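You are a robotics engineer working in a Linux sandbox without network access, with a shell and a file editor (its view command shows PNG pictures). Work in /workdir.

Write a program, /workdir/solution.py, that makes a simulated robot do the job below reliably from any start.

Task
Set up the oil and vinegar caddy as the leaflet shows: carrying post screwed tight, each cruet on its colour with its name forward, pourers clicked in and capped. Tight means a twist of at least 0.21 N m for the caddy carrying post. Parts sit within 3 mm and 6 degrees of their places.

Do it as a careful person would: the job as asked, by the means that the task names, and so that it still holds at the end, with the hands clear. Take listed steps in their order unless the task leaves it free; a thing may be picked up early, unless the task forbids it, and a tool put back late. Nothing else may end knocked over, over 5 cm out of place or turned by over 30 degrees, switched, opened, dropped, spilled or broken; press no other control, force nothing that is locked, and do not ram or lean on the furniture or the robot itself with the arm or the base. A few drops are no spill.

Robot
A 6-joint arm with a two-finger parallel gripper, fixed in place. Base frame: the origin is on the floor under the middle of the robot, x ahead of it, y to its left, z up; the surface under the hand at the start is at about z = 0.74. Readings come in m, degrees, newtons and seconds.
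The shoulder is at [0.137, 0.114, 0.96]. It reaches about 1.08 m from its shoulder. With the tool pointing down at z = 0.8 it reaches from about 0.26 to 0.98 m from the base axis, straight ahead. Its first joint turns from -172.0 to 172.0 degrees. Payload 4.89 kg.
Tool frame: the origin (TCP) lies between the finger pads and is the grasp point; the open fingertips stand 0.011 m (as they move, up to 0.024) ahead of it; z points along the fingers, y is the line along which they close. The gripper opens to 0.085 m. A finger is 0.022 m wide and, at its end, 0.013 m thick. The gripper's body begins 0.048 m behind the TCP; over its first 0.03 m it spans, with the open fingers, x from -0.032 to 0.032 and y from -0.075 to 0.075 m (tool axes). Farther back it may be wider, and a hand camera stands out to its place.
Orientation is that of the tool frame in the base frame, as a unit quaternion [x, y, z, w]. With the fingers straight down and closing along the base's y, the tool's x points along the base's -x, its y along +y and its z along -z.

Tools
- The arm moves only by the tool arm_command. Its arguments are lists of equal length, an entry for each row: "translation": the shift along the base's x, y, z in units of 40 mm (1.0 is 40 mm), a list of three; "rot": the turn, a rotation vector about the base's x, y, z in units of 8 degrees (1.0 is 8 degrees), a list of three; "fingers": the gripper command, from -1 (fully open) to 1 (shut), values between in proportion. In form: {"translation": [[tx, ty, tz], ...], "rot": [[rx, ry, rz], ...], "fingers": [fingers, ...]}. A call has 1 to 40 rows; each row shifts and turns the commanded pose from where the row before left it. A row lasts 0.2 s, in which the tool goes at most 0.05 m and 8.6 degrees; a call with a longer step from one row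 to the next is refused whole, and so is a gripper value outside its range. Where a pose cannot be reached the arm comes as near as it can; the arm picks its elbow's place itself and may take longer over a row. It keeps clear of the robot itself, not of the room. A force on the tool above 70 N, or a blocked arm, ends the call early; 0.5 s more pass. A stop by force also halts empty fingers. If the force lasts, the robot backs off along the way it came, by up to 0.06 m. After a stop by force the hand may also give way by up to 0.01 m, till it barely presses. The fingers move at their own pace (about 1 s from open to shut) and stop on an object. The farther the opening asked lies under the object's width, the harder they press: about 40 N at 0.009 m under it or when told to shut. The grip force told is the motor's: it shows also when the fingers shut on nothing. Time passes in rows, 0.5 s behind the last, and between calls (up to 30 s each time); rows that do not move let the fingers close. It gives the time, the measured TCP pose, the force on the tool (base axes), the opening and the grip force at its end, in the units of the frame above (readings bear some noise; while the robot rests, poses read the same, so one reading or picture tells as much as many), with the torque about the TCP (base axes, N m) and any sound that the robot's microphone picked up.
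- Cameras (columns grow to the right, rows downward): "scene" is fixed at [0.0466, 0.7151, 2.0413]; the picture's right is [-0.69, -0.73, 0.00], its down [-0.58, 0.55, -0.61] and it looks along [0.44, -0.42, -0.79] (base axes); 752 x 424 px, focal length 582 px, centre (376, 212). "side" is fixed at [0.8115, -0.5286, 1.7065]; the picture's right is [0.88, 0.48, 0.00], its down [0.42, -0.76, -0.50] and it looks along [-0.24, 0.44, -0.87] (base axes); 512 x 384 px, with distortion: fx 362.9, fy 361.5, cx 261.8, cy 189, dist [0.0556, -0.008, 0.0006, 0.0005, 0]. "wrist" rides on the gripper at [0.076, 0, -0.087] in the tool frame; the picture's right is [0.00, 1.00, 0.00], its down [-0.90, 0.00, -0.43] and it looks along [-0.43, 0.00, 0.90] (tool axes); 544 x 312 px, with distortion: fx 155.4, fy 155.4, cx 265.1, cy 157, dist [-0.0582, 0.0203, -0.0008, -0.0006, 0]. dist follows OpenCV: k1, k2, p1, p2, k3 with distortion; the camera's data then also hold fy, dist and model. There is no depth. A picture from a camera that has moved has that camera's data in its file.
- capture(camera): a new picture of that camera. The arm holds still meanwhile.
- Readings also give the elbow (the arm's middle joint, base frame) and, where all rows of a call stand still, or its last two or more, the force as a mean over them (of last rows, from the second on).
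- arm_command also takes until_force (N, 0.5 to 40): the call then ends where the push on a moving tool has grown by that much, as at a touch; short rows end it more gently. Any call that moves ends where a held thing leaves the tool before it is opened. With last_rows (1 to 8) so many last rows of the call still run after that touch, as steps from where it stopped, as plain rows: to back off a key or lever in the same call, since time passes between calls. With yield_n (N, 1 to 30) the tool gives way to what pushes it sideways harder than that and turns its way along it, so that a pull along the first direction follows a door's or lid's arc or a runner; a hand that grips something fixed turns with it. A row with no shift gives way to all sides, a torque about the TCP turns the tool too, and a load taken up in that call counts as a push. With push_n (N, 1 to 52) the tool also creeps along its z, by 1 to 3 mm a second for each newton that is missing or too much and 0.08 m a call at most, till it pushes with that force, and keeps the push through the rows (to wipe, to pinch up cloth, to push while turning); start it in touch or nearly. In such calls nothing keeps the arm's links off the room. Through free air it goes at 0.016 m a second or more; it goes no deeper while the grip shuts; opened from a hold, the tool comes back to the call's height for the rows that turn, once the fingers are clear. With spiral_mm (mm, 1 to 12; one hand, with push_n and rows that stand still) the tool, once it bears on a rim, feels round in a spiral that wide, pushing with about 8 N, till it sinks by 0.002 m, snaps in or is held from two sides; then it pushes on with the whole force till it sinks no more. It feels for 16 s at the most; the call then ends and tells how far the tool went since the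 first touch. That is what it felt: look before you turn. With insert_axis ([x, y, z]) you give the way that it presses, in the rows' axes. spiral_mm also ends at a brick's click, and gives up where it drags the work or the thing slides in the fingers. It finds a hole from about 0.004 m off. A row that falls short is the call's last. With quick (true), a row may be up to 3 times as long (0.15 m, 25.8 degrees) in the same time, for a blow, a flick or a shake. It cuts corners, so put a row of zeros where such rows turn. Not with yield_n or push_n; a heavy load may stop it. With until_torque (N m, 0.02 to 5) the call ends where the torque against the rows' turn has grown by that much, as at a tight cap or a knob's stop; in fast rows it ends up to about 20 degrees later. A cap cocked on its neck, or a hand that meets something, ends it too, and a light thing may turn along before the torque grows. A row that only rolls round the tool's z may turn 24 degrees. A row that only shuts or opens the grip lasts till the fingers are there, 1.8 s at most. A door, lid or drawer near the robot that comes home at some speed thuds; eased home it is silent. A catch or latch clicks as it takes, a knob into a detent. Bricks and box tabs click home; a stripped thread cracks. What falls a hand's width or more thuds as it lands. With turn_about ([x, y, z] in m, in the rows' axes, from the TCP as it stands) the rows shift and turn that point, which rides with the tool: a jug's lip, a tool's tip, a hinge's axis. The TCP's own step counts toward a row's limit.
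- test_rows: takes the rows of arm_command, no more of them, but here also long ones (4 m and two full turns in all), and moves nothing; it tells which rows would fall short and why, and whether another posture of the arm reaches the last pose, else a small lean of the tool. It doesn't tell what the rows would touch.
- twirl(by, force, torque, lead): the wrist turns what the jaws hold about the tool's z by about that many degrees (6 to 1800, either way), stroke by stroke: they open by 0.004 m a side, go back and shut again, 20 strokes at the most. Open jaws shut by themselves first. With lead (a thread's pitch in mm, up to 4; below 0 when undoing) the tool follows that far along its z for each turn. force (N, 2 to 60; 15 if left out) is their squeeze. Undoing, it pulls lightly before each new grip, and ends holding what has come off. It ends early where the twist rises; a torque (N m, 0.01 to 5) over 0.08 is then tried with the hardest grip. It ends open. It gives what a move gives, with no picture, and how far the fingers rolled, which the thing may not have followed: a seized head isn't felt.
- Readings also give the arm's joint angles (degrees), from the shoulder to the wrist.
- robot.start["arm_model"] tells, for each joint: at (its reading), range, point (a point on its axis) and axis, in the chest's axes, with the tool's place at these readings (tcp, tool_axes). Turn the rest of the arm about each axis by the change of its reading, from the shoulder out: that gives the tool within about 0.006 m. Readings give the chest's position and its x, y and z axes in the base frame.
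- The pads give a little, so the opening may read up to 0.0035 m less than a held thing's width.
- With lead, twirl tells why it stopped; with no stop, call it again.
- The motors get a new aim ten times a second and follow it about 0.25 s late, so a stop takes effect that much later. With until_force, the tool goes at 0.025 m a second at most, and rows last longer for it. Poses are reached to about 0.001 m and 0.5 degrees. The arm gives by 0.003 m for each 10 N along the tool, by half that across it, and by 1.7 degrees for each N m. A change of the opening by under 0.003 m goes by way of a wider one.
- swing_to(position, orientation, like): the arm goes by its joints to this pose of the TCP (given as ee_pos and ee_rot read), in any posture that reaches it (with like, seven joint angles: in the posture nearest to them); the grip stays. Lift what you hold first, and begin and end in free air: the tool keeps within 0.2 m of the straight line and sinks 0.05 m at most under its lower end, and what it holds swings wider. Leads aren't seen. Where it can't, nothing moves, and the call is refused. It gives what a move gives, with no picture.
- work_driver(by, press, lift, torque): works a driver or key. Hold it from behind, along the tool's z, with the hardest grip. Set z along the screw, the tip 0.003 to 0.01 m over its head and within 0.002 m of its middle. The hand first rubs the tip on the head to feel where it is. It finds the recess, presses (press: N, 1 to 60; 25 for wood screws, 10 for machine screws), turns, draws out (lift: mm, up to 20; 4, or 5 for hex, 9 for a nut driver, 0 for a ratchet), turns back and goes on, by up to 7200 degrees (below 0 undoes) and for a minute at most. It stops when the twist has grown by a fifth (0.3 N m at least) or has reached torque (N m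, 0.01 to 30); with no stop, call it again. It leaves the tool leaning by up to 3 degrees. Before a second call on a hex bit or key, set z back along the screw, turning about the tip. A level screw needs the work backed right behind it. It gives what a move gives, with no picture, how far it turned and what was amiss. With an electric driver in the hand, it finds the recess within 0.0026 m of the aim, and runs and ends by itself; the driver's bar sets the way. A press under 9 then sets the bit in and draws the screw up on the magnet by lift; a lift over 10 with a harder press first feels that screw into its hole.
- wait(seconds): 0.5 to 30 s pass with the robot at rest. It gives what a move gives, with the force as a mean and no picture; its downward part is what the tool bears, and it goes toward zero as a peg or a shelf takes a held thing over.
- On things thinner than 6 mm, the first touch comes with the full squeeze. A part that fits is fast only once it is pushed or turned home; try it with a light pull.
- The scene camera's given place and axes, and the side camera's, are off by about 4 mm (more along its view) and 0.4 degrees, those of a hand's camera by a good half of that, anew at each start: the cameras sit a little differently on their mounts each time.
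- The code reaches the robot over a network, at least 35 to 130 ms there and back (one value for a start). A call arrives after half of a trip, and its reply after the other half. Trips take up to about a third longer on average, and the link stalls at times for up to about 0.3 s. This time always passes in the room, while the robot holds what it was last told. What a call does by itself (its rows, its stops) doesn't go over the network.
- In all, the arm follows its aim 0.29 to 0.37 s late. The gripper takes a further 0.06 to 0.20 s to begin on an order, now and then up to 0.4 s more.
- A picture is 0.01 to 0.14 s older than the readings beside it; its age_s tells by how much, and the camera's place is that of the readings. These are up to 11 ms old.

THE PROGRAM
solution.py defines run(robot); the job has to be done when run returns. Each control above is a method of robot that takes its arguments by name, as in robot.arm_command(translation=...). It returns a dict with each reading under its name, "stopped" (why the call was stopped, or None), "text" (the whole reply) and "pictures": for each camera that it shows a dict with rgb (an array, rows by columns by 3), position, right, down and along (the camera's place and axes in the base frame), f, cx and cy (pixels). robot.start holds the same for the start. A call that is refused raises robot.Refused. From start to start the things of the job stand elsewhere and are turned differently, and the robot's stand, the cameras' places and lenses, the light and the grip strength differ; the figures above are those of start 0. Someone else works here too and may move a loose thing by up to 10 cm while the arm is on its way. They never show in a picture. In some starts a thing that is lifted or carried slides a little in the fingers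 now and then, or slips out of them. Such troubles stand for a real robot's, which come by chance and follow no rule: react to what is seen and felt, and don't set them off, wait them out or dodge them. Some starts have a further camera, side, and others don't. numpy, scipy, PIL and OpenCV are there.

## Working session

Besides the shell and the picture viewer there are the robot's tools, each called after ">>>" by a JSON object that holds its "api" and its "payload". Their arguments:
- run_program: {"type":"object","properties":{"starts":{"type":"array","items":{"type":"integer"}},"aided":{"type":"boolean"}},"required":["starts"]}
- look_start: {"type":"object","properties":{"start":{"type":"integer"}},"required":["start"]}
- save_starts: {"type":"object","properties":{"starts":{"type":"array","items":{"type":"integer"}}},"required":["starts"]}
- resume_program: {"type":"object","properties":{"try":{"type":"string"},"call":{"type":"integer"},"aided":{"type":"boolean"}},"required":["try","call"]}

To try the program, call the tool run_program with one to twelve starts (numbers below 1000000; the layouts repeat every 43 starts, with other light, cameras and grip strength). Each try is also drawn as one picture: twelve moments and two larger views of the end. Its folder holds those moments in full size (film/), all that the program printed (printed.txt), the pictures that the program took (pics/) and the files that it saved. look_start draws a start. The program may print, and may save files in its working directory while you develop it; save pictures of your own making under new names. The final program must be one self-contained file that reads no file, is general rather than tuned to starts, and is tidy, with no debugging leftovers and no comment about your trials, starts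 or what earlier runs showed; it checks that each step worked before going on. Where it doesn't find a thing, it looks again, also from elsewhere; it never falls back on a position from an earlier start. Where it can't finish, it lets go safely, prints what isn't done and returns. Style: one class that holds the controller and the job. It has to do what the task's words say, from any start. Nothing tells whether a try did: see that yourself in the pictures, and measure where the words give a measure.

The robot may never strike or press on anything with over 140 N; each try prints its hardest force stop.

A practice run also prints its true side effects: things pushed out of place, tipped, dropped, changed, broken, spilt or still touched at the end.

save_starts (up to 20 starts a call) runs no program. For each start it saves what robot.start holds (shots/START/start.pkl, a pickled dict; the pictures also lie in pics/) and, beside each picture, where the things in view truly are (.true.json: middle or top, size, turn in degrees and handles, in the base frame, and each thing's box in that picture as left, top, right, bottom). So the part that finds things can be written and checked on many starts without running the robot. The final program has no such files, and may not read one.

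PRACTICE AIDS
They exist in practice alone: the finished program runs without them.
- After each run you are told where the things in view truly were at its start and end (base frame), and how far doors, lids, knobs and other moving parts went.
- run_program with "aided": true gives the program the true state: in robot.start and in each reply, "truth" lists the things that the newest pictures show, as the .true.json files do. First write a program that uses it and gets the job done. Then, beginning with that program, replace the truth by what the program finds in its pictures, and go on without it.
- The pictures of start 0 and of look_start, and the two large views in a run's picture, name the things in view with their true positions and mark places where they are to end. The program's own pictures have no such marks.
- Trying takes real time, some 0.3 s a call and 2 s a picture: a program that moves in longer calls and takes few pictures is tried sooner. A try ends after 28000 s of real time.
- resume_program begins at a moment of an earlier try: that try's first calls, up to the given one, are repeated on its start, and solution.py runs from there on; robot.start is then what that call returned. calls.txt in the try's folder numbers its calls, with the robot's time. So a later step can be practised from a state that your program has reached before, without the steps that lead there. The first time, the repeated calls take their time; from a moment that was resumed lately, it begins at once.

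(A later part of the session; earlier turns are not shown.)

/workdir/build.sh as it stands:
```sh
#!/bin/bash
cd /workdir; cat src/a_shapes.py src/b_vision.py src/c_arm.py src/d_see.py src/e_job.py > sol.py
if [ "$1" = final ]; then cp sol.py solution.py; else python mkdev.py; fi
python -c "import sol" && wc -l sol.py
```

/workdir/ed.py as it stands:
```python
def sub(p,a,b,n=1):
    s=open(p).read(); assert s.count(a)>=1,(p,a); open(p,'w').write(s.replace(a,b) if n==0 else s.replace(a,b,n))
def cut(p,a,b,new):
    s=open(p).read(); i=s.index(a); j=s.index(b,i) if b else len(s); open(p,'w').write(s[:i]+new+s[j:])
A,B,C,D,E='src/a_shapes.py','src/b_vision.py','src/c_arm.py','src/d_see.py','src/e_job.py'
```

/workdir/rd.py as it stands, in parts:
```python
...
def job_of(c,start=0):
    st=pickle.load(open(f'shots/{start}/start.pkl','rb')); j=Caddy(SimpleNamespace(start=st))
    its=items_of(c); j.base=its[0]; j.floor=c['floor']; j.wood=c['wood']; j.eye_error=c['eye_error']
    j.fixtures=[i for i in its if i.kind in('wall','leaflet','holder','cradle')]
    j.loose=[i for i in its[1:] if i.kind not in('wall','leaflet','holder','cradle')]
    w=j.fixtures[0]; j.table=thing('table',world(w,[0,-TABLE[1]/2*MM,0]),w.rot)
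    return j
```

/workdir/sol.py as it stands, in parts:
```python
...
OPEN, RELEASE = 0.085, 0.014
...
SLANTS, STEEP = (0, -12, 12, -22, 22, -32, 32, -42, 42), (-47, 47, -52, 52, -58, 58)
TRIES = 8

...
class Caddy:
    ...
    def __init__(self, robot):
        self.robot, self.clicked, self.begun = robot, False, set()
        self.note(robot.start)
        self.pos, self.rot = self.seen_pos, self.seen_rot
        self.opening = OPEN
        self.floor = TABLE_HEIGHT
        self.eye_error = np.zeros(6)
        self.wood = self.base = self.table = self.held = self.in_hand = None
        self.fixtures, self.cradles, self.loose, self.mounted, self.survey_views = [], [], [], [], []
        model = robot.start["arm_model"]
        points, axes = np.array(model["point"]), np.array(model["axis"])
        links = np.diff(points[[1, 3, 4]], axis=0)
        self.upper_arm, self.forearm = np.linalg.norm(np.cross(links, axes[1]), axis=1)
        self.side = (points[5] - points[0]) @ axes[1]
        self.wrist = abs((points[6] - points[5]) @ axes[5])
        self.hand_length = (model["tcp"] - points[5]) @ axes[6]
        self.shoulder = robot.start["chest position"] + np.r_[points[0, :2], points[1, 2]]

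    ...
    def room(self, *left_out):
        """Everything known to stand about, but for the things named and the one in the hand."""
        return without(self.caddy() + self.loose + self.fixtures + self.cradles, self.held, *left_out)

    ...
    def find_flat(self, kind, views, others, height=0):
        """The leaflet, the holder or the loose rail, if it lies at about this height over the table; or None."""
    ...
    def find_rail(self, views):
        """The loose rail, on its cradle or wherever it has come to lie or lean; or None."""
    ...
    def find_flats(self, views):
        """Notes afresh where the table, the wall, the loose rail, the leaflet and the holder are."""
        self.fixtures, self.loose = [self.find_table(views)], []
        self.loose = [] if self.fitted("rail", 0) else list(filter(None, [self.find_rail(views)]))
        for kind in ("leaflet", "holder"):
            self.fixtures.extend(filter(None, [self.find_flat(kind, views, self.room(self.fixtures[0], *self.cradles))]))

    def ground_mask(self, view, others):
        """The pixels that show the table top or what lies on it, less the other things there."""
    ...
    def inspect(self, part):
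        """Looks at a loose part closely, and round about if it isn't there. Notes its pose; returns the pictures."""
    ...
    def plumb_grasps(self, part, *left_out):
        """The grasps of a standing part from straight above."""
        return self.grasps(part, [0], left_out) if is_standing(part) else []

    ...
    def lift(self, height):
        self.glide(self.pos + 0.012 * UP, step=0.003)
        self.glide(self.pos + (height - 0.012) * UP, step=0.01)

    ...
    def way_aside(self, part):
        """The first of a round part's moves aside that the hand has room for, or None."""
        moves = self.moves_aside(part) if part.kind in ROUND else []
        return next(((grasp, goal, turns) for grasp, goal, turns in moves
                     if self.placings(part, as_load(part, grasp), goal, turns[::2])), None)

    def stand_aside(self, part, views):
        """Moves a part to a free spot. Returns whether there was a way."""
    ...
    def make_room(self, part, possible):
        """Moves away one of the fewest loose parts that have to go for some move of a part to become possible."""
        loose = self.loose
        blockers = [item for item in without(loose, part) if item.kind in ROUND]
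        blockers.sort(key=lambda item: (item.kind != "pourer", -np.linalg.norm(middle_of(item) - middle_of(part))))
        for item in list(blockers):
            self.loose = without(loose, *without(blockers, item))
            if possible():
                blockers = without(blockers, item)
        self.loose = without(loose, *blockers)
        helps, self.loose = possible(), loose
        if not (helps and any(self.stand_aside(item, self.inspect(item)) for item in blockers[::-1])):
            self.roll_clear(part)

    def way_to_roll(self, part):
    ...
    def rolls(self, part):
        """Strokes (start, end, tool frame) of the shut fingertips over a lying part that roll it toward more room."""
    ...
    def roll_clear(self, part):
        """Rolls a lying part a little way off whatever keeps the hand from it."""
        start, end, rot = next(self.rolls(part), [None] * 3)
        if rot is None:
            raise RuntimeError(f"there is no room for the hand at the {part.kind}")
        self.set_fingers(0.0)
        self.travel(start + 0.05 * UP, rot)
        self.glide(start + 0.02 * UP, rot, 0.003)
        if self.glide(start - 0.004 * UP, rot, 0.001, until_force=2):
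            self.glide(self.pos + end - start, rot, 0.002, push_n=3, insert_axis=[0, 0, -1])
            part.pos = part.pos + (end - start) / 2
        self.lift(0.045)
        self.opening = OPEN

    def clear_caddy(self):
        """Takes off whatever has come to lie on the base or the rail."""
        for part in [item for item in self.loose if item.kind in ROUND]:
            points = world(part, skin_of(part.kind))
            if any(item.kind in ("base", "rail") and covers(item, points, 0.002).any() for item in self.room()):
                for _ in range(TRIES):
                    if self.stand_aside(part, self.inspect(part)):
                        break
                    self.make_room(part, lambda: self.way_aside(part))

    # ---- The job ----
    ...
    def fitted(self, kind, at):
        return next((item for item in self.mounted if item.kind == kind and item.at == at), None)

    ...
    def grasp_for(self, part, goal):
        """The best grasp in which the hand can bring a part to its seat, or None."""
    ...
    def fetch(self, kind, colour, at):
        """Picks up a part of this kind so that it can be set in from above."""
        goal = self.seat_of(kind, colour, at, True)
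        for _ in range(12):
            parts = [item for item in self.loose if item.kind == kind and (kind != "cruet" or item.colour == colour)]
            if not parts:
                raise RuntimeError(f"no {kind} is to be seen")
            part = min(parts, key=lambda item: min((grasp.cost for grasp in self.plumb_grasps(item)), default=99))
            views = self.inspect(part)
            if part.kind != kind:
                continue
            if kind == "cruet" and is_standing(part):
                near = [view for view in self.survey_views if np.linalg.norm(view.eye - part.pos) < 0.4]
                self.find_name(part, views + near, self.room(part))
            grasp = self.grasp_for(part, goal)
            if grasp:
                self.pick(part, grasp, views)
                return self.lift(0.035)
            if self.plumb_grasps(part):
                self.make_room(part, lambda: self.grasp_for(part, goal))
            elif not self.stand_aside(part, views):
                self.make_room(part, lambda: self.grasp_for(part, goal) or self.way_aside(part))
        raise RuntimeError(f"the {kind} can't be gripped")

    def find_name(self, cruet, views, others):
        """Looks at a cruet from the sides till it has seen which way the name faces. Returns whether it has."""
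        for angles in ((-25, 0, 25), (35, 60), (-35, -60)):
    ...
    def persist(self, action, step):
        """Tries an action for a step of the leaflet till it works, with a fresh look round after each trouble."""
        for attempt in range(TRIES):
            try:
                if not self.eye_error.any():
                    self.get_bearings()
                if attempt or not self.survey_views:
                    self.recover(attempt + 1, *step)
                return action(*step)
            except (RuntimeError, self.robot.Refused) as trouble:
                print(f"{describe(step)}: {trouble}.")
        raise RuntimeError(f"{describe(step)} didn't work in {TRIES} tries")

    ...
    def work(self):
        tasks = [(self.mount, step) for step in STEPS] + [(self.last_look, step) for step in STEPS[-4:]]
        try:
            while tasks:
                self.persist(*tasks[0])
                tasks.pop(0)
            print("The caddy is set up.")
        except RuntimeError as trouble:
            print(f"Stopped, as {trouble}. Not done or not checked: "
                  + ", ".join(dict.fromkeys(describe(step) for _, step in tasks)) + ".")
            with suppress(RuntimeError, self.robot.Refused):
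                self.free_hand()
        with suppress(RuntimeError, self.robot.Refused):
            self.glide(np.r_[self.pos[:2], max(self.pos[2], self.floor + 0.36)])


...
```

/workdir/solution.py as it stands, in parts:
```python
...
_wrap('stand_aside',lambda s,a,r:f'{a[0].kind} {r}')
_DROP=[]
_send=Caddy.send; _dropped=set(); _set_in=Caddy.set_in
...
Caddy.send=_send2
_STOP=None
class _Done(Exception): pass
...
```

```bash
cd /workdir && python - <<'EOF'
from ed import *
sub(E,'''        """Moves away one of the fewest loose parts that have to go for some move of a part to become possible."""
''','''        """Moves away one of the fewest loose parts that have to go for some move of a part to become possible.

        Failing that, it rolls the part itself. Returns whether there was a way."""
''')
sub(E,'''        if not (helps and any(self.stand_aside(item, self.inspect(item)) for item in blockers[::-1])):
            self.roll_clear(part)
''','''        moved = helps and any(self.stand_aside(item, self.inspect(item)) for item in blockers[::-1])
        return moved or self.roll_clear(part)
''')
sub(E,'''        """Rolls a lying part a little way off whatever keeps the hand from it."""
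        start, end, rot = next(self.rolls(part), [None] * 3)
        if rot is None:
            raise RuntimeError(f"there is no room for the hand at the {part.kind}")
''','''        """Rolls a lying part a little way off whatever keeps the hand from it. Returns whether there was a way."""
        start, end, rot = next(self.rolls(part), [None] * 3)
        if rot is None:
            return False
''')
sub(E,'''            part.pos = part.pos + (end - start) / 2
        self.lift(0.045)
        self.opening = OPEN
''','''            part.pos = part.pos + (end - start) / 2
        self.lift(0.045)
        self.opening = OPEN
        return True
''')
sub(E,'''        """Takes off whatever has come to lie on the base or the rail."""''','''        """Takes off whatever has come to lie on the base or the rail, as far as the hand gets at it."""''')
sub(E,'''                    if self.stand_aside(part, self.inspect(part)):
                        break
                    self.make_room(part, lambda: self.way_aside(part))
''','''                    moved = self.stand_aside(part, self.inspect(part))
                    if moved or not self.make_room(part, lambda: self.way_aside(part)):
                        break
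''')
sub(E,'''            if self.plumb_grasps(part):
                self.make_room(part, lambda: self.grasp_for(part, goal))
            elif not self.stand_aside(part, views):
                self.make_room(part, lambda: self.grasp_for(part, goal) or self.way_aside(part))
        raise RuntimeError(f"the {kind} can't be gripped")''','''            if self.plumb_grasps(part):
                moved = self.make_room(part, lambda: self.grasp_for(part, goal))
            else:
                moved = (self.stand_aside(part, views)
                         or self.make_room(part, lambda: self.grasp_for(part, goal) or self.way_aside(part)))
            if not moved:
                break
        raise RuntimeError(f"there is no room for the hand at the {kind}")''')
sub(C,'''        self.robot, self.clicked, self.begun = robot, False, set()
''','''        self.robot, self.clicked, self.begun = robot, False, set()
        self.troubles = RuntimeError, ValueError, IndexError, cv2.error, robot.Refused
''')
sub(E,"except (RuntimeError, self.robot.Refused) as trouble:","except self.troubles as trouble:")
sub(E,"with suppress(RuntimeError, self.robot.Refused):","with suppress(*self.troubles):",0)
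sub(D,'''        for kind in ("leaflet", "holder"):
            self.fixtures.extend(filter(None, [self.find_flat(kind, views, self.room(self.fixtures[0], *self.cradles))]))
''','''        for kind in ("leaflet", "holder"):
            others = self.room(self.fixtures[0], *self.cradles)
            self.fixtures.extend(filter(None, [self.find_flat(kind, views, others)]))
''')
sub(D,'''        self.loose = [] if self.fitted("rail", 0) else list(filter(None, [self.find_rail(views)]))
''','''        if not self.fitted("rail", 0):
            self.loose.extend(filter(None, [self.find_rail(views)]))
''')
sub('t28.py',"SimpleNamespace(start=st)","SimpleNamespace(start=st,Refused=KeyError)") if "SimpleNamespace(start=st)" in open('t28.py').read() else None
sub('rd.py',"SimpleNamespace(start=st)","SimpleNamespace(start=st,Refused=KeyError)")
EOF
./build.sh; awk 'length>120' sol.py; grep -n "def way_to_roll" -A3 sol.py | head -5; sed -i "s/^_DROP=\[\]/_DROP=['rail']/; s/^_STOP=None/_STOP='cruet'/; s/^TRIES = 8/TRIES = 5/" solution.py
```

```text
1859 sol.py
1486:    def way_to_roll(self, part):
1487-        """The direction in which a lying part gains the most room over it by a short roll or slide, or None."""
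1488-        scene, points = obstacles(self.room(part)), world(part, skin_of(part.kind)) + 2 * MM * UP
1489-        grip, offers = world(part, UP * GRIPS[part.kind][1] * MM), []
```

>>> {"api": "run_program", "payload": {"starts": [29,31], "aided": true}}

```text
start 29: the program ran to its end; ended at 941 s after 334 calls; force stops 0; side effects: none; picture: runs/036_start29/film.png
truly, at the start (base frame, m): cruet caddy base middle [0.604, 0.034, 0.776], turned -83.0 degrees; black caddy pillar middle [0.502, -0.005, 0.76], turned -30.0 degrees; black caddy pillar middle [0.579, -0.256, 0.76], turned 12.0 degrees; caddy guard rail middle [0.747, -0.008, 0.757], turned -93.0 degrees; green cruet middle [0.818, 0.282, 0.801], turned 117.0 degrees; white dust cap middle [0.827, -0.453, 0.754], turned 168.0 degrees; yellow cruet middle [0.767, 0.464, 0.801], turned -118.0 degrees; white dust cap middle [0.624, -0.24, 0.754], turned 52.0 degrees; blue cruet middle [0.635, 0.274, 0.801], turned 171.0 degrees; white dust cap middle [0.563, -0.191, 0.754], turned -74.0 degrees; red cruet middle [0.541, 0.337, 0.801], turned -83.0 degrees; white dust cap middle [0.595, -0.331, 0.754], turned 142.0 degrees; caddy carrying post middle [0.653, 0.091, 0.753], turned -177.0 degrees; steel pourer middle [0.613, -0.281, 0.752], turned 81.0 degrees; steel pourer middle [0.79, -0.509, 0.764], turned -87.0 degrees; steel pourer middle [0.523, -0.446, 0.764], turned -65.0 degrees
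truly, at the end (base frame, m): cruet caddy base middle [0.604, 0.035, 0.776], turned -83.0 degrees; black caddy pillar middle [0.583, 0.201, 0.782], turned -13.0 degrees; black caddy pillar middle [0.625, -0.132, 0.782], turned 19.0 degrees; caddy guard rail middle [0.603, 0.035, 0.798], turned -83.0 degrees; green cruet middle [0.818, 0.282, 0.801], turned 117.0 degrees; white dust cap middle [0.827, -0.453, 0.754], turned 168.0 degrees; yellow cruet middle [0.767, 0.464, 0.801], turned -118.0 degrees; white dust cap middle [0.624, -0.24, 0.754], turned 52.0 degrees; blue cruet middle [0.635, 0.274, 0.801], turned 171.0 degrees; white dust cap middle [0.563, -0.191, 0.754], turned -74.0 degrees; red cruet middle [0.541, 0.337, 0.801], turned -83.0 degrees; white dust cap middle [0.595, -0.331, 0.754], turned 142.0 degrees; caddy carrying post middle [0.604, 0.035, 0.866], turned 107.0 degrees; steel pourer middle [0.613, -0.281, 0.752], turned 81.0 degrees; steel pourer middle [0.79, -0.509, 0.764], turned -87.0 degrees; steel pourer middle [0.523, -0.446, 0.764], turned -65.0 degrees
the rail: test drop.

start 31: the program ran to its end; ended at 692 s after 259 calls; force stops 0; side effects: none; picture: runs/036_start31/film.png
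truly, at the start (base frame, m): cruet caddy base middle [0.707, 0.181, 0.776], turned 87.0 degrees; black caddy pillar middle [0.876, -0.133, 0.76], turned -100.0 degrees; black caddy pillar middle [0.713, -0.087, 0.76], turned -46.0 degrees; caddy guard rail middle [0.836, 0.09, 0.757], turned -90.0 degrees; green cruet middle [0.862, 0.362, 0.801], turned 47.0 degrees; white dust cap middle [0.973, -0.395, 0.754], turned 105.0 degrees; yellow cruet middle [0.659, 0.55, 0.801], turned 170.0 degrees; white dust cap middle [0.653, -0.221, 0.754], turned -116.0 degrees; blue cruet middle [0.785, 0.486, 0.801], turned 64.0 degrees; white dust cap middle [0.861, -0.266, 0.754], turned 173.0 degrees; red cruet middle [0.699, 0.426, 0.801], turned -45.0 degrees; white dust cap middle [1.049, -0.189, 0.754], turned 141.0 degrees; caddy carrying post middle [0.799, -0.116, 0.804], turned -60.0 degrees; steel pourer middle [0.903, -0.061, 0.764], turned 82.0 degrees; steel pourer middle [0.61, -0.261, 0.764], turned 16.0 degrees; steel pourer middle [0.688, -0.4, 0.764], turned 95.0 degrees
truly, at the end (base frame, m): cruet caddy base middle [0.705, 0.181, 0.776], turned 86.0 degrees; black caddy pillar middle [0.716, 0.348, 0.782], turned -75.0 degrees; black caddy pillar middle [0.694, 0.013, 0.782], turned -49.0 degrees; caddy guard rail middle [0.704, 0.181, 0.798], turned 86.0 degrees; green cruet middle [0.862, 0.362, 0.801], turned 47.0 degrees; white dust cap middle [0.973, -0.395, 0.754], turned 105.0 degrees; yellow cruet middle [0.659, 0.55, 0.801], turned 170.0 degrees; white dust cap middle [0.653, -0.221, 0.754], turned -116.0 degrees; blue cruet middle [0.785, 0.486, 0.801], turned 64.0 degrees; white dust cap middle [0.861, -0.266, 0.754], turned 173.0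 degrees; red cruet middle [0.699, 0.426, 0.801], turned -45.0 degrees; white dust cap middle [1.049, -0.189, 0.754], turned 141.0 degrees; caddy carrying post middle [0.705, 0.181, 0.866], turned -84.0 degrees; steel pourer middle [0.903, -0.061, 0.764], turned 82.0 degrees; steel pourer middle [0.61, -0.261, 0.764], turned 16.0 degrees; steel pourer middle [0.688, -0.4, 0.764], turned 95.0 degrees
the rail: test drop.
```

```bash
cd /workdir && ./build.sh final && cp -r src src_037 && grep -n -i "truth\|open(\|pickle\|debug\|start [0-9]" solution.py; tail -5 solution.py; rm -f runs/036*/shots.pk
```

```text
1859 sol.py
            self.glide(np.r_[self.pos[:2], max(self.pos[2], self.floor + 0.36)])


def run(robot):
    Caddy(robot).work()
```

>>> {"api": "run_program", "payload": {"starts": [32,33,34,35,36,37,38,39,40,41,42]}}

```text
start 32: the program ran to its end; ended at 1512 s after 621 calls; force stops 0; side effects: none; picture: runs/037_start32/film.png
truly, at the start (base frame, m): cruet caddy base middle [0.546, -0.01, 0.776], turned -90.0 degrees; black caddy pillar middle [0.475, -0.067, 0.76], turned -99.0 degrees; black caddy pillar middle [0.62, -0.123, 0.76], turned 53.0 degrees; caddy guard rail middle [0.701, 0.061, 0.757], turned -92.0 degrees; green cruet middle [0.821, 0.262, 0.801], turned -44.0 degrees; white dust cap middle [0.83, -0.462, 0.754], turned -24.0 degrees; yellow cruet middle [0.494, 0.305, 0.801], turned 15.0 degrees; white dust cap middle [0.433, -0.205, 0.754], turned -75.0 degrees; blue cruet middle [0.65, 0.324, 0.801], turned -135.0 degrees; white dust cap middle [0.647, -0.214, 0.754], turned -138.0 degrees; red cruet middle [0.538, 0.229, 0.801], turned 12.0 degrees; white dust cap middle [0.54, -0.368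, 0.754], turned -37.0 degrees; caddy carrying post middle [0.694, -0.504, 0.804], turned -95.0 degrees; steel pourer middle [0.478, -0.44, 0.764], turned 173.0 degrees; steel pourer middle [0.457, -0.343, 0.764], turned 132.0 degrees; steel pourer middle [0.633, -0.061, 0.764], turned -10.0 degrees
truly, at the end (base frame, m): cruet caddy base middle [0.546, -0.01, 0.776], turned -90.0 degrees; black caddy pillar middle [0.546, 0.158, 0.782], turned -41.0 degrees; black caddy pillar middle [0.546, -0.178, 0.782], turned 4.0 degrees; caddy guard rail middle [0.546, -0.009, 0.798], turned -90.0 degrees; green cruet middle [0.546, 0.116, 0.823], turned -90.0 degrees; white dust cap middle [0.546, 0.049, 0.91], turned 1.0 degrees; yellow cruet middle [0.546, 0.049, 0.823], turned -91.0 degrees; white dust cap middle [0.546, 0.116, 0.91], turned -25.0 degrees; blue cruet middle [0.545, -0.07, 0.823], turned -91.0 degrees; white dust cap middle [0.545, -0.137, 0.91], turned -128.0 degrees; red cruet middle [0.545, -0.137, 0.823], turned -89.0 degrees; white dust cap middle [0.545, -0.07, 0.91], turned -60.0 degrees; caddy carrying post middle [0.546, -0.01, 0.866], turned -82.0 degrees; steel pourer middle [0.546, 0.049, 0.894], turned -148.0 degrees; steel pourer middle [0.546, 0.116, 0.894], turned 162.0 degrees; steel pourer middle [0.545, -0.137, 0.894], turned 59.0 degrees
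The caddy is set up.

start 33: the program ran to its end; ended at 3104 s after 1228 calls; force stops 0; side effects: none; picture: runs/037_start33/film.png
truly, at the start (base frame, m): cruet caddy base middle [0.675, 0.166, 0.776], turned 87.0 degrees; black caddy pillar middle [0.722, -0.054, 0.76], turned -174.0 degrees; black caddy pillar middle [0.583, 0.106, 0.76], turned -60.0 degrees; caddy guard rail middle [0.836, 0.09, 0.757], turned -90.0 degrees; green cruet middle [0.792, 0.309, 0.801], turned -2.0 degrees; white dust cap middle [0.647, -0.06, 0.754], turned -113.0 degrees; yellow cruet middle [0.71, 0.554, 0.801], turned -140.0 degrees; white dust cap middle [0.691, -0.271, 0.754], turned -51.0 degrees; blue cruet middle [0.759, 0.462, 0.801], turned -24.0 degrees; white dust cap middle [0.691, -0.215, 0.754], turned 167.0 degrees; red cruet middle [0.877, 0.437, 0.801], turned 152.0 degrees; white dust cap middle [0.61, -0.214, 0.754], turned 2.0 degrees; caddy carrying post middle [0.708, -0.368, 0.804], turned 116.0 degrees; steel pourer middle [0.761, -0.407, 0.764], turned 1.0 degrees; steel pourer middle [1.035, -0.195, 0.764], turned 159.0 degrees; steel pourer middle [0.867, -0.128, 0.764], turned -105.0 degrees
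truly, at the end (base frame, m): cruet caddy base middle [0.675, 0.163, 0.776], turned 87.0 degrees; black caddy pillar middle [0.684, 0.331, 0.782], turned -137.0 degrees; black caddy pillar middle [0.667, -0.005, 0.782], turned -73.0 degrees; caddy guard rail middle [0.676, 0.164, 0.798], turned 87.0 degrees; green cruet middle [0.668, 0.037, 0.823], turned 88.0 degrees; white dust cap middle [0.641, -0.055, 0.754], turned -104.0 degrees; yellow cruet middle [0.672, 0.103, 0.823], turned 87.0 degrees; white dust cap middle [0.678, 0.223, 0.91], turned -13.0 degrees; blue cruet middle [0.678, 0.223, 0.823], turned 87.0 degrees; white dust cap middle [0.668, 0.037, 0.91], turned 162.0 degrees; red cruet middle [0.684, 0.291, 0.823], turned 87.0 degrees; white dust cap middle [0.671, 0.103, 0.91], turned 29.0 degrees; caddy carrying post middle [0.675, 0.163, 0.866], turned 103.0 degrees; steel pourer middle [0.668, 0.037, 0.894], turned -1.0 degrees; steel pourer middle [0.678, 0.223, 0.894], turned 113.0 degrees; steel pourer middle [0.672, 0.103, 0.894], turned -67.0 degrees
the red cap: the cap doesn't go in.
the red cap: the cap doesn't go in.
the red cap: the cap doesn't go in.
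the red cap: the cap doesn't go in.
the red cap: the cap doesn't go in.
the red cap: the cap doesn't go in.
the red cap: the cap doesn't go in.
the red cap: the cap doesn't go in.
Stopped, as the red cap didn't work in 8 tries. Not done or not checked: the red cap, the green cap, the yellow cap, the blue cap.

start 34: the program ran to its end; ended at 1574 s after 663 calls; force stops 0; side effects: none; picture: runs/037_start34/film.png
truly, at the start (base frame, m): cruet caddy base middle [0.623, 0.143, 0.776], turned -92.0 degrees; black caddy pillar middle [0.724, -0.356, 0.76], turned -145.0 degrees; black caddy pillar middle [0.52, -0.189, 0.76], turned 16.0 degrees; caddy guard rail middle [0.76, 0.128, 0.757], turned -89.0 degrees; green cruet middle [0.535, 0.328, 0.801], turned -97.0 degrees; white dust cap middle [0.929, -0.187, 0.754], turned 103.0 degrees; yellow cruet middle [0.541, 0.587, 0.801], turned -126.0 degrees; white dust cap middle [0.831, -0.204, 0.754], turned 164.0 degrees; blue cruet middle [0.57, 0.445, 0.801], turned -52.0 degrees; white dust cap middle [0.546, -0.372, 0.754], turned 137.0 degrees; red cruet middle [0.796, 0.455, 0.801], turned -91.0 degrees; white dust cap middle [0.565, -0.288, 0.754], turned 148.0 degrees; caddy carrying post middle [0.815, -0.346, 0.804], turned 169.0 degrees; steel pourer middle [0.528, 0.07, 0.764], turned -61.0 degrees; steel pourer middle [0.788, -0.207, 0.764], turned 117.0 degrees; steel pourer middle [0.578, -0.095, 0.764], turned -136.0 degrees
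truly, at the end (base frame, m): cruet caddy base middle [0.623, 0.143, 0.776], turned -92.0 degrees; black caddy pillar middle [0.617, -0.025, 0.782], turned -126.0 degrees; black caddy pillar middle [0.628, 0.31, 0.782], turned 34.0 degrees; caddy guard rail middle [0.622, 0.143, 0.798], turned -92.0 degrees; green cruet middle [0.627, 0.27, 0.823], turned -92.0 degrees; white dust cap middle [0.619, 0.016, 0.91], turned 20.0 degrees; yellow cruet middle [0.625, 0.201, 0.823], turned -91.0 degrees; white dust cap middle [0.62, 0.083, 0.91], turned 162.0 degrees; blue cruet middle [0.62, 0.083, 0.823], turned -91.0 degrees; white dust cap middle [0.625, 0.201, 0.91], turned 146.0 degrees; red cruet middle [0.619, 0.016, 0.823], turned -92.0 degrees; white dust cap middle [0.627, 0.27, 0.91], turned 165.0 degrees; caddy carrying post middle [0.623, 0.143, 0.866], turned 158.0 degrees; steel pourer middle [0.627, 0.27, 0.894], turned -43.0 degrees; steel pourer middle [0.62, 0.083, 0.894], turned 95.0 degrees; steel pourer middle [0.619, 0.016, 0.894], turned -178.0 degrees
The caddy is set up.

start 35: the program ran to its end; ended at 1645 s after 677 calls; force stops 0; side effects: none; picture: runs/037_start35/film.png
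truly, at the start (base frame, m): cruet caddy base middle [0.638, 0.101, 0.776], turned -89.0 degrees; black caddy pillar middle [0.824, -0.067, 0.76], turned -39.0 degrees; black caddy pillar middle [0.83, -0.216, 0.76], turned 115.0 degrees; caddy guard rail middle [0.737, 0.09, 0.757], turned -91.0 degrees; green cruet middle [0.725, 0.317, 0.801], turned 3.0 degrees; white dust cap middle [0.614, -0.362, 0.754], turned 159.0 degrees; yellow cruet middle [0.775, 0.437, 0.801], turned 100.0 degrees; white dust cap middle [0.529, -0.036, 0.754], turned -102.0 degrees; blue cruet middle [0.552, 0.48, 0.801], turned 79.0 degrees; white dust cap middle [0.51, -0.214, 0.754], turned -103.0 degrees; red cruet middle [0.647, 0.341, 0.801], turned -16.0 degrees; white dust cap middle [0.824, 0.082, 0.754], turned -139.0 degrees; caddy carrying post middle [0.8, -0.075, 0.753], turned -27.0 degrees; steel pourer middle [0.587, -0.23, 0.764], turned 60.0 degrees; steel pourer middle [0.627, -0.262, 0.752], turned -94.0 degrees; steel pourer middle [0.633, -0.162, 0.764], turned -63.0 degrees
truly, at the end (base frame, m): cruet caddy base middle [0.638, 0.1, 0.776], turned -89.0 degrees; black caddy pillar middle [0.642, -0.067, 0.782], turned 173.0 degrees; black caddy pillar middle [0.634, 0.269, 0.782], turned 156.0 degrees; caddy guard rail middle [0.638, 0.101, 0.798], turned -88.0 degrees; green cruet middle [0.636, 0.227, 0.823], turned -89.0 degrees; white dust cap middle [0.641, 0.039, 0.91], turned 152.0 degrees; yellow cruet middle [0.637, 0.16, 0.823], turned -86.0 degrees; white dust cap middle [0.637, 0.227, 0.91], turned -72.0 degrees; blue cruet middle [0.641, 0.04, 0.823], turned -89.0 degrees; white dust cap middle [0.637, 0.16, 0.91], turned -90.0 degrees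; red cruet middle [0.642, -0.027, 0.823], turned -88.0 degrees; white dust cap middle [0.642, -0.026, 0.91], turned -150.0 degrees; caddy carrying post middle [0.638, 0.1, 0.866], turned 74.0 degrees; steel pourer middle [0.637, 0.16, 0.894], turned 132.0 degrees; steel pourer middle [0.642, -0.027, 0.894], turned -112.0 degrees; steel pourer middle [0.636, 0.227, 0.894], turned -31.0 degrees
The caddy is set up.

start 36: the program ran to its end; ended at 1812 s after 714 calls; force stops 0; side effects: none; picture: runs/037_start36/film.png
truly, at the start (base frame, m): cruet caddy base middle [0.691, 0.104, 0.776], turned -90.0 degrees; black caddy pillar middle [0.913, -0.099, 0.76], turned 71.0 degrees; black caddy pillar middle [0.87, -0.233, 0.76], turned 59.0 degrees; caddy guard rail middle [0.836, 0.09, 0.757], turned -90.0 degrees; green cruet middle [0.728, 0.338, 0.801], turned 65.0 degrees; white dust cap middle [0.684, -0.228, 0.754], turned 78.0 degrees; yellow cruet middle [0.81, 0.468, 0.801], turned -3.0 degrees; white dust cap middle [0.763, 0.01, 0.754], turned -44.0 degrees; blue cruet middle [0.725, 0.565, 0.801], turned 41.0 degrees; white dust cap middle [0.629, -0.236, 0.754], turned -19.0 degrees; red cruet middle [0.603, 0.207, 0.801], turned 130.0 degrees; white dust cap middle [0.688, -0.335, 0.754], turned 36.0 degrees; caddy carrying post middle [0.595, -0.131, 0.804], turned -34.0 degrees; steel pourer middle [0.597, -0.279, 0.764], turned -164.0 degrees; steel pourer middle [0.9, -0.156, 0.764], turned 175.0 degrees; steel pourer middle [1.041, -0.112, 0.764], turned -23.0 degrees
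truly, at the end (base frame, m): cruet caddy base middle [0.691, 0.104, 0.776], turned -90.0 degrees; black caddy pillar middle [0.69, -0.064, 0.782], turned 41.0 degrees; black caddy pillar middle [0.691, 0.272, 0.782], turned 79.0 degrees; caddy guard rail middle [0.69, 0.105, 0.798], turned -90.0 degrees; green cruet middle [0.69, 0.231, 0.823], turned -90.0 degrees; white dust cap middle [0.689, 0.164, 0.91], turned 87.0 degrees; yellow cruet middle [0.69, 0.163, 0.823], turned -91.0 degrees; white dust cap middle [0.691, -0.023, 0.91], turned -44.0 degrees; blue cruet middle [0.691, 0.044, 0.823], turned -91.0 degrees; white dust cap middle [0.691, 0.044, 0.91], turned -20.0 degrees; red cruet middle [0.691, -0.023, 0.823], turned -90.0 degrees; white dust cap middle [0.69, 0.231, 0.91], turned 75.0 degrees; caddy carrying post middle [0.691, 0.104, 0.866], turned -43.0 degrees; steel pourer middle [0.691, 0.044, 0.894], turned -125.0 degrees; steel pourer middle [0.69, 0.231, 0.894], turned -176.0 degrees; steel pourer middle [0.691, -0.023, 0.894], turned -24.0 degrees
the green cap: the cap isn't where it was.
The caddy is set up.

start 37: the program ran to its end; ended at 2088 s after 849 calls; force stops 0; side effects: none; picture: runs/037_start37/film.png
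truly, at the start (base frame, m): cruet caddy base middle [0.646, 0.14, 0.776], turned -90.0 degrees; black caddy pillar middle [0.608, -0.239, 0.76], turned 175.0 degrees; black caddy pillar middle [0.845, -0.141, 0.76], turned -66.0 degrees; caddy guard rail middle [0.793, 0.112, 0.757], turned -91.0 degrees; green cruet middle [0.561, 0.227, 0.801], turned -27.0 degrees; white dust cap middle [0.648, -0.243, 0.754], turned 3.0 degrees; yellow cruet middle [0.723, 0.388, 0.801], turned -7.0 degrees; white dust cap middle [0.592, -0.141, 0.754], turned -74.0 degrees; blue cruet middle [0.62, 0.465, 0.801], turned -98.0 degrees; white dust cap middle [0.594, -0.327, 0.754], turned 161.0 degrees; red cruet middle [0.633, 0.375, 0.801], turned 53.0 degrees; white dust cap middle [0.579, -0.381, 0.754], turned -31.0 degrees; caddy carrying post middle [0.897, -0.208, 0.804], turned -119.0 degrees; steel pourer middle [0.863, 0.042, 0.764], turned 73.0 degrees; steel pourer middle [0.83, -0.184, 0.764], turned 175.0 degrees; steel pourer middle [0.726, 0.02, 0.764], turned -3.0 degrees
truly, at the end (base frame, m): cruet caddy base middle [0.646, 0.14, 0.776], turned -90.0 degrees; black caddy pillar middle [0.646, 0.308, 0.782], turned -118.0 degrees; black caddy pillar middle [0.645, -0.028, 0.782], turned -56.0 degrees; caddy guard rail middle [0.645, 0.139, 0.798], turned -90.0 degrees; green cruet middle [0.646, 0.267, 0.823], turned -91.0 degrees; white dust cap middle [0.644, 0.013, 0.91], turned 3.0 degrees; yellow cruet middle [0.645, 0.2, 0.823], turned -92.0 degrees; white dust cap middle [0.645, 0.201, 0.91], turned -64.0 degrees; blue cruet middle [0.645, 0.08, 0.823], turned -91.0 degrees; white dust cap middle [0.645, 0.081, 0.91], turned 165.0 degrees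; red cruet middle [0.644, 0.013, 0.823], turned -91.0 degrees; white dust cap middle [0.646, 0.267, 0.91], turned -15.0 degrees; caddy carrying post middle [0.646, 0.14, 0.866], turned -128.0 degrees; steel pourer middle [0.645, 0.2, 0.894], turned 113.0 degrees; steel pourer middle [0.646, 0.267, 0.894], turned -168.0 degrees; steel pourer middle [0.645, 0.08, 0.894], turned 26.0 degrees
the green cruet: the cruet doesn't go in.
the yellow cruet: the cruet slipped out of the fingers.
the green cap: the cap isn't where it was.
The caddy is set up.

start 38: the program ran to its end; ended at 2039 s after 847 calls; force stops 0; side effects: cruet pourer3 on the floor; picture: runs/037_start38/film.png
truly, at the start (base frame, m): cruet caddy base middle [0.632, 0.054, 0.776], turned -87.0 degrees; black caddy pillar middle [0.528, -0.349, 0.76], turned -169.0 degrees; black caddy pillar middle [0.858, -0.351, 0.76], turned -127.0 degrees; caddy guard rail middle [0.745, 0.014, 0.757], turned -91.0 degrees; green cruet middle [0.838, 0.261, 0.801], turned 14.0 degrees; white dust cap middle [0.814, -0.378, 0.754], turned 66.0 degrees; yellow cruet middle [0.523, 0.054, 0.801], turned -57.0 degrees; white dust cap middle [0.807, -0.288, 0.754], turned -89.0 degrees; blue cruet middle [0.735, 0.365, 0.801], turned -87.0 degrees; white dust cap middle [0.925, -0.4, 0.754], turned 72.0 degrees; red cruet middle [0.577, 0.414, 0.801], turned 151.0 degrees; white dust cap middle [0.714, -0.229, 0.754], turned 25.0 degrees; caddy carrying post middle [0.846, -0.488, 0.804], turned 10.0 degrees; steel pourer middle [0.68, -0.169, 0.764], turned -54.0 degrees; steel pourer middle [0.624, -0.555, 0.752], turned 3.0 degrees; steel pourer middle [0.523, -0.193, 0.764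], turned -133.0 degrees
truly, at the end (base frame, m): cruet caddy base middle [0.572, -0.375, 0.788], turned -131.0 degrees; black caddy pillar middle [0.682, -0.249, 0.807], turned -171.0 degrees; black caddy pillar middle [0.461, -0.501, 0.78], turned 171.0 degrees; caddy guard rail middle [0.57, -0.375, 0.809], turned -131.0 degrees; green cruet middle [0.838, 0.261, 0.801], turned 14.0 degrees; white dust cap middle [0.814, -0.378, 0.754], turned 66.0 degrees; yellow cruet middle [0.523, 0.054, 0.801], turned -57.0 degrees; white dust cap middle [0.807, -0.288, 0.754], turned -89.0 degrees; blue cruet middle [0.735, 0.365, 0.801], turned -87.0 degrees; white dust cap middle [0.925, -0.4, 0.754], turned 72.0 degrees; red cruet middle [0.577, 0.414, 0.801], turned 151.0 degrees; white dust cap middle [0.734, -0.282, 0.754], turned 50.0 degrees; caddy carrying post middle [0.556, -0.373, 0.881], turned -85.0 degrees; steel pourer middle [0.75, -0.253, 0.752], turned 114.0 degrees; steel pourer middle [0.624, -0.555, 0.752], turned 3.0 degrees; steel pourer middle [0.523, -0.193, 0.764], turned -133.0 degrees
the post: the post doesn't go in.
the post: the post doesn't go in.
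the post: the caddy isn't where it was.
the post: the caddy isn't where it was.
the post: the caddy isn't where it was.
the post: the caddy isn't where it was.
the post: the caddy isn't where it was.
the post: the caddy isn't where it was.
Stopped, as the post didn't work in 8 tries. Not done or not checked: the post, the green cruet, the yellow cruet, the blue cruet, the red cruet, the green pourer, the yellow pourer, the blue pourer, the red pourer, the green cap, the yellow cap, the blue cap, the red cap.

start 39: the program ran to its end; ended at 1563 s after 625 calls; force stops 0; side effects: none; picture: runs/037_start39/film.png
truly, at the start (base frame, m): cruet caddy base middle [0.535, 0.118, 0.776], turned 91.0 degrees; black caddy pillar middle [0.9, -0.212, 0.76], turned 171.0 degrees; black caddy pillar middle [0.812, -0.344, 0.76], turned -110.0 degrees; caddy guard rail middle [0.745, 0.069, 0.757], turned -91.0 degrees; green cruet middle [0.645, -0.031, 0.801], turned -127.0 degrees; white dust cap middle [0.717, -0.44, 0.754], turned 132.0 degrees; yellow cruet middle [0.507, 0.405, 0.801], turned 131.0 degrees; white dust cap middle [0.857, -0.109, 0.754], turned -124.0 degrees; blue cruet middle [0.66, 0.263, 0.801], turned 136.0 degrees; white dust cap middle [0.976, -0.29, 0.754], turned -54.0 degrees; red cruet middle [0.689, 0.404, 0.801], turned -159.0 degrees; white dust cap middle [0.655, -0.162, 0.754], turned 48.0 degrees; caddy carrying post middle [0.544, -0.418, 0.804], turned 108.0 degrees; steel pourer middle [0.538, -0.299, 0.764], turned 6.0 degrees; steel pourer middle [0.794, -0.158, 0.764], turned -109.0 degrees; steel pourer middle [0.56, -0.252, 0.764], turned -37.0 degrees
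truly, at the end (base frame, m): cruet caddy base middle [0.535, 0.118, 0.776], turned 91.0 degrees; black caddy pillar middle [0.538, -0.05, 0.782], turned 143.0 degrees; black caddy pillar middle [0.532, 0.285, 0.782], turned -89.0 degrees; caddy guard rail middle [0.536, 0.117, 0.798], turned 91.0 degrees; green cruet middle [0.538, -0.008, 0.823], turned 91.0 degrees; white dust cap middle [0.538, -0.008, 0.91], turned 167.0 degrees; yellow cruet middle [0.537, 0.059, 0.823], turned 89.0 degrees; white dust cap middle [0.534, 0.177, 0.91], turned -42.0 degrees; blue cruet middle [0.534, 0.178, 0.823], turned 90.0 degrees; white dust cap middle [0.533, 0.243, 0.91], turned -26.0 degrees; red cruet middle [0.533, 0.243, 0.823], turned 92.0 degrees; white dust cap middle [0.538, 0.058, 0.91], turned 69.0 degrees; caddy carrying post middle [0.535, 0.118, 0.866], turned 140.0 degrees; steel pourer middle [0.534, 0.178, 0.894], turned 28.0 degrees; steel pourer middle [0.538, -0.008, 0.894], turned -108.0 degrees; steel pourer middle [0.533, 0.243, 0.894], turned -16.0 degrees
The caddy is set up.

start 40: the program ran to its end; ended at 1948 s after 767 calls; force stops 0; side effects: none; picture: runs/037_start40/film.png
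truly, at the start (base frame, m): cruet caddy base middle [0.436, -0.222, 0.776], turned -137.0 degrees; black caddy pillar middle [0.348, -0.604, 0.76], turned -49.0 degrees; black caddy pillar middle [0.191, -0.367, 0.76], turned 142.0 degrees; caddy guard rail middle [0.557, -0.358, 0.757], turned -134.0 degrees; green cruet middle [0.718, -0.141, 0.801], turned -32.0 degrees; white dust cap middle [0.243, -0.338, 0.754], turned -14.0 degrees; yellow cruet middle [0.927, -0.147, 0.801], turned 79.0 degrees; white dust cap middle [0.485, -0.706, 0.754], turned 54.0 degrees; blue cruet middle [0.624, -0.042, 0.801], turned -40.0 degrees; white dust cap middle [0.294, -0.391, 0.754], turned -16.0 degrees; red cruet middle [0.828, -0.303, 0.801], turned -61.0 degrees; white dust cap middle [0.364, -0.432, 0.754], turned -151.0 degrees; caddy carrying post middle [0.148, -0.467, 0.804], turned -145.0 degrees; steel pourer middle [0.232, -0.404, 0.764], turned -63.0 degrees; steel pourer middle [0.164, -0.664, 0.764], turned 40.0 degrees; steel pourer middle [0.324, -0.787, 0.764], turned -60.0 degrees
truly, at the end (base frame, m): cruet caddy base middle [0.435, -0.223, 0.776], turned -137.0 degrees; black caddy pillar middle [0.312, -0.337, 0.782], turned -47.0 degrees; black caddy pillar middle [0.558, -0.108, 0.782], turned -136.0 degrees; caddy guard rail middle [0.436, -0.223, 0.798], turned -137.0 degrees; green cruet middle [0.528, -0.135, 0.823], turned -137.0 degrees; white dust cap middle [0.481, -0.182, 0.91], turned 36.0 degrees; yellow cruet middle [0.481, -0.182, 0.823], turned -139.0 degrees; white dust cap middle [0.342, -0.309, 0.91], turned -20.0 degrees; blue cruet middle [0.392, -0.264, 0.823], turned -137.0 degrees; white dust cap middle [0.392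, -0.264, 0.91], turned -63.0 degrees; red cruet middle [0.341, -0.309, 0.823], turned -137.0 degrees; white dust cap middle [0.528, -0.135, 0.91], turned -178.0 degrees; caddy carrying post middle [0.435, -0.223, 0.866], turned -131.0 degrees; steel pourer middle [0.341, -0.309, 0.894], turned -30.0 degrees; steel pourer middle [0.392, -0.264, 0.894], turned 42.0 degrees; steel pourer middle [0.481, -0.182, 0.894], turned 13.0 degrees
the left pillar: the arm stopped short (out of reach).
the left pillar: the arm stopped short (out of reach).
the blue cruet: the cruet doesn't go in.
The caddy is set up.

start 41: the program ran to its end; ended at 1677 s after 657 calls; force stops 0; side effects: none; picture: runs/037_start41/film.png
truly, at the start (base frame, m): cruet caddy base middle [0.768, 0.048, 0.776], turned -85.0 degrees; black caddy pillar middle [0.96, -0.103, 0.76], turned 40.0 degrees; black caddy pillar middle [0.655, -0.372, 0.76], turned -40.0 degrees; caddy guard rail middle [0.886, 0.04, 0.757], turned -90.0 degrees; green cruet middle [0.807, 0.349, 0.801], turned 178.0 degrees; white dust cap middle [0.699, -0.219, 0.754], turned -24.0 degrees; yellow cruet middle [0.663, 0.225, 0.801], turned 65.0 degrees; white dust cap middle [0.922, -0.344, 0.754], turned -174.0 degrees; blue cruet middle [0.723, 0.367, 0.801], turned -170.0 degrees; white dust cap middle [0.654, -0.228, 0.754], turned 6.0 degrees; red cruet middle [0.739, 0.505, 0.801], turned -148.0 degrees; white dust cap middle [1.07, -0.315, 0.754], turned -31.0 degrees; caddy carrying post middle [0.948, 0.003, 0.804], turned -14.0 degrees; steel pourer middle [0.697, -0.173, 0.764], turned -39.0 degrees; steel pourer middle [0.941, -0.215, 0.764], turned -98.0 degrees; steel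 pourer middle [0.66, -0.072, 0.764], turned -145.0 degrees
truly, at the end (base frame, m): cruet caddy base middle [0.768, 0.048, 0.776], turned -85.0 degrees; black caddy pillar middle [0.783, -0.12, 0.782], turned -5.0 degrees; black caddy pillar middle [0.753, 0.215, 0.782], turned -25.0 degrees; caddy guard rail middle [0.768, 0.047, 0.798], turned -85.0 degrees; green cruet middle [0.756, 0.175, 0.823], turned -85.0 degrees; white dust cap middle [0.755, 0.174, 0.91], turned 15.0 degrees; yellow cruet middle [0.762, 0.107, 0.823], turned -85.0 degrees; white dust cap middle [0.778, -0.079, 0.91], turned -169.0 degrees; blue cruet middle [0.772, -0.012, 0.823], turned -87.0 degrees; white dust cap middle [0.762, 0.107, 0.91], turned 32.0 degrees; red cruet middle [0.779, -0.078, 0.823], turned -83.0 degrees; white dust cap middle [0.771, -0.011, 0.91], turned -7.0 degrees; caddy carrying post middle [0.768, 0.048, 0.866], turned -32.0 degrees; steel pourer middle [0.772, -0.012, 0.894], turned -14.0 degrees; steel pourer middle [0.762, 0.107, 0.894], turned -73.0 degrees; steel pourer middle [0.756, 0.175, 0.894], turned -120.0 degrees
The caddy is set up.

start 42: the program ran to its end; ended at 1535 s after 622 calls; force stops 0; side effects: none; picture: runs/037_start42/film.png
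truly, at the start (base frame, m): cruet caddy base middle [0.678, 0.078, 0.776], turned -87.0 degrees; black caddy pillar middle [0.614, -0.245, 0.76], turned 120.0 degrees; black caddy pillar middle [0.552, -0.291, 0.76], turned -162.0 degrees; caddy guard rail middle [0.795, 0.01, 0.757], turned -91.0 degrees; green cruet middle [0.668, 0.483, 0.801], turned -153.0 degrees; white dust cap middle [0.907, -0.3, 0.754], turned -6.0 degrees; yellow cruet middle [0.783, 0.3, 0.801], turned -134.0 degrees; white dust cap middle [0.631, -0.372, 0.754], turned 123.0 degrees; blue cruet middle [0.8, 0.392, 0.801], turned -85.0 degrees; white dust cap middle [0.867, -0.1, 0.754], turned 74.0 degrees; red cruet middle [0.679, 0.386, 0.801], turned -62.0 degrees; white dust cap middle [0.611, -0.478, 0.754], turned -29.0 degrees; caddy carrying post middle [0.837, -0.408, 0.804], turned -165.0 degrees; steel pourer middle [0.573, -0.131, 0.764], turned 50.0 degrees; steel pourer middle [0.836, -0.246, 0.764], turned 66.0 degrees; steel pourer middle [0.594, -0.058, 0.764], turned -115.0 degrees
truly, at the end (base frame, m): cruet caddy base middle [0.678, 0.078, 0.776], turned -87.0 degrees; black caddy pillar middle [0.668, 0.246, 0.782], turned 133.0 degrees; black caddy pillar middle [0.686, -0.09, 0.782], turned -179.0 degrees; caddy guard rail middle [0.677, 0.079, 0.798], turned -87.0 degrees; green cruet middle [0.67, 0.204, 0.823], turned -86.0 degrees; white dust cap middle [0.67, 0.204, 0.91], turned 7.0 degrees; yellow cruet middle [0.673, 0.138, 0.823], turned -88.0 degrees; white dust cap middle [0.683, -0.049, 0.91], turned 129.0 degrees; blue cruet middle [0.681, 0.019, 0.823], turned -87.0 degrees; white dust cap middle [0.681, 0.019, 0.91], turned 63.0 degrees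; red cruet middle [0.683, -0.049, 0.823], turned -88.0 degrees; white dust cap middle [0.673, 0.138, 0.91], turned -28.0 degrees; caddy carrying post middle [0.678, 0.078, 0.866], turned -180.0 degrees; steel pourer middle [0.67, 0.204, 0.894], turned 93.0 degrees; steel pourer middle [0.681, 0.019, 0.894], turned 48.0 degrees; steel pourer middle [0.673, 0.138, 0.894], turned -133.0 degrees
The caddy is set up.
```

```bash
cd /workdir; ls runs/037_start38 runs/037_start38/pics | head -12; ls runs/037_start38/pics | wc -l; sed -n '180,250p' runs/037_start38/calls.txt | cut -c1-200
```

```text
runs/037_start38:
calls.txt
film
film.png
pics
printed.txt
solution.py

runs/037_start38/pics:
000_scene.json
000_scene.png
000_side.json
720
180 393.4 s arm_command
181 393.5 s capture
182 394.6 s arm_command
183 396.1 s arm_command
184 400.1 s arm_command
185 401.6 s arm_command
186 402.8 s arm_command
187 404.5 s arm_command
188 405.8 s arm_command
189 411.9 s arm_command
190 412.0 s capture
191 414.2 s arm_command
192 417.0 s arm_command
193 419.4 s arm_command
194 421.1 s arm_command
195 427.4 s arm_command
196 434.4 s arm_command
197 436.1 s arm_command
198 437.9 s arm_command
199 445.7 s arm_command
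200 447.6 s arm_command
201 451.3 s arm_command
202 452.6 s arm_command
203 454.3 s arm_command
204 455.9 s arm_command
205 460.4 s arm_command
206 460.5 s capture
207 463.2 s arm_command
208 463.2 s capture
209 470.0 s arm_command
210 470.0 s capture
211 473.5 s arm_command
212 473.5 s capture
213 476.9 s arm_command
214 477.0 s capture
215 480.3 s arm_command
216 480.3 s capture
217 483.3 s arm_command
218 483.4 s capture
219 487.0 s arm_command
220 487.1 s capture
221 490.3 s arm_command
222 490.4 s capture
223 493.9 s arm_command
224 493.9 s capture
225 497.4 s arm_command
226 497.5 s capture
227 500.9 s arm_command
228 500.9 s capture
229 504.4 s arm_command
230 504.5 s capture
231 507.9 s arm_command
232 508.0 s capture
233 511.4 s arm_command
234 511.5 s capture
235 514.9 s arm_command
236 515.0 s capture
237 517.8 s arm_command
238 517.9 s capture
239 520.9 s arm_command
240 520.9 s capture
241 524.0 s arm_command
242 524.0 s capture
243 527.1 s arm_command
244 527.1 s capture
245 530.2 s arm_command
246 530.2 s capture
247 533.3 s arm_command
248 533.4 s capture
249 536.4 s arm_command
250 536.5 s capture
```

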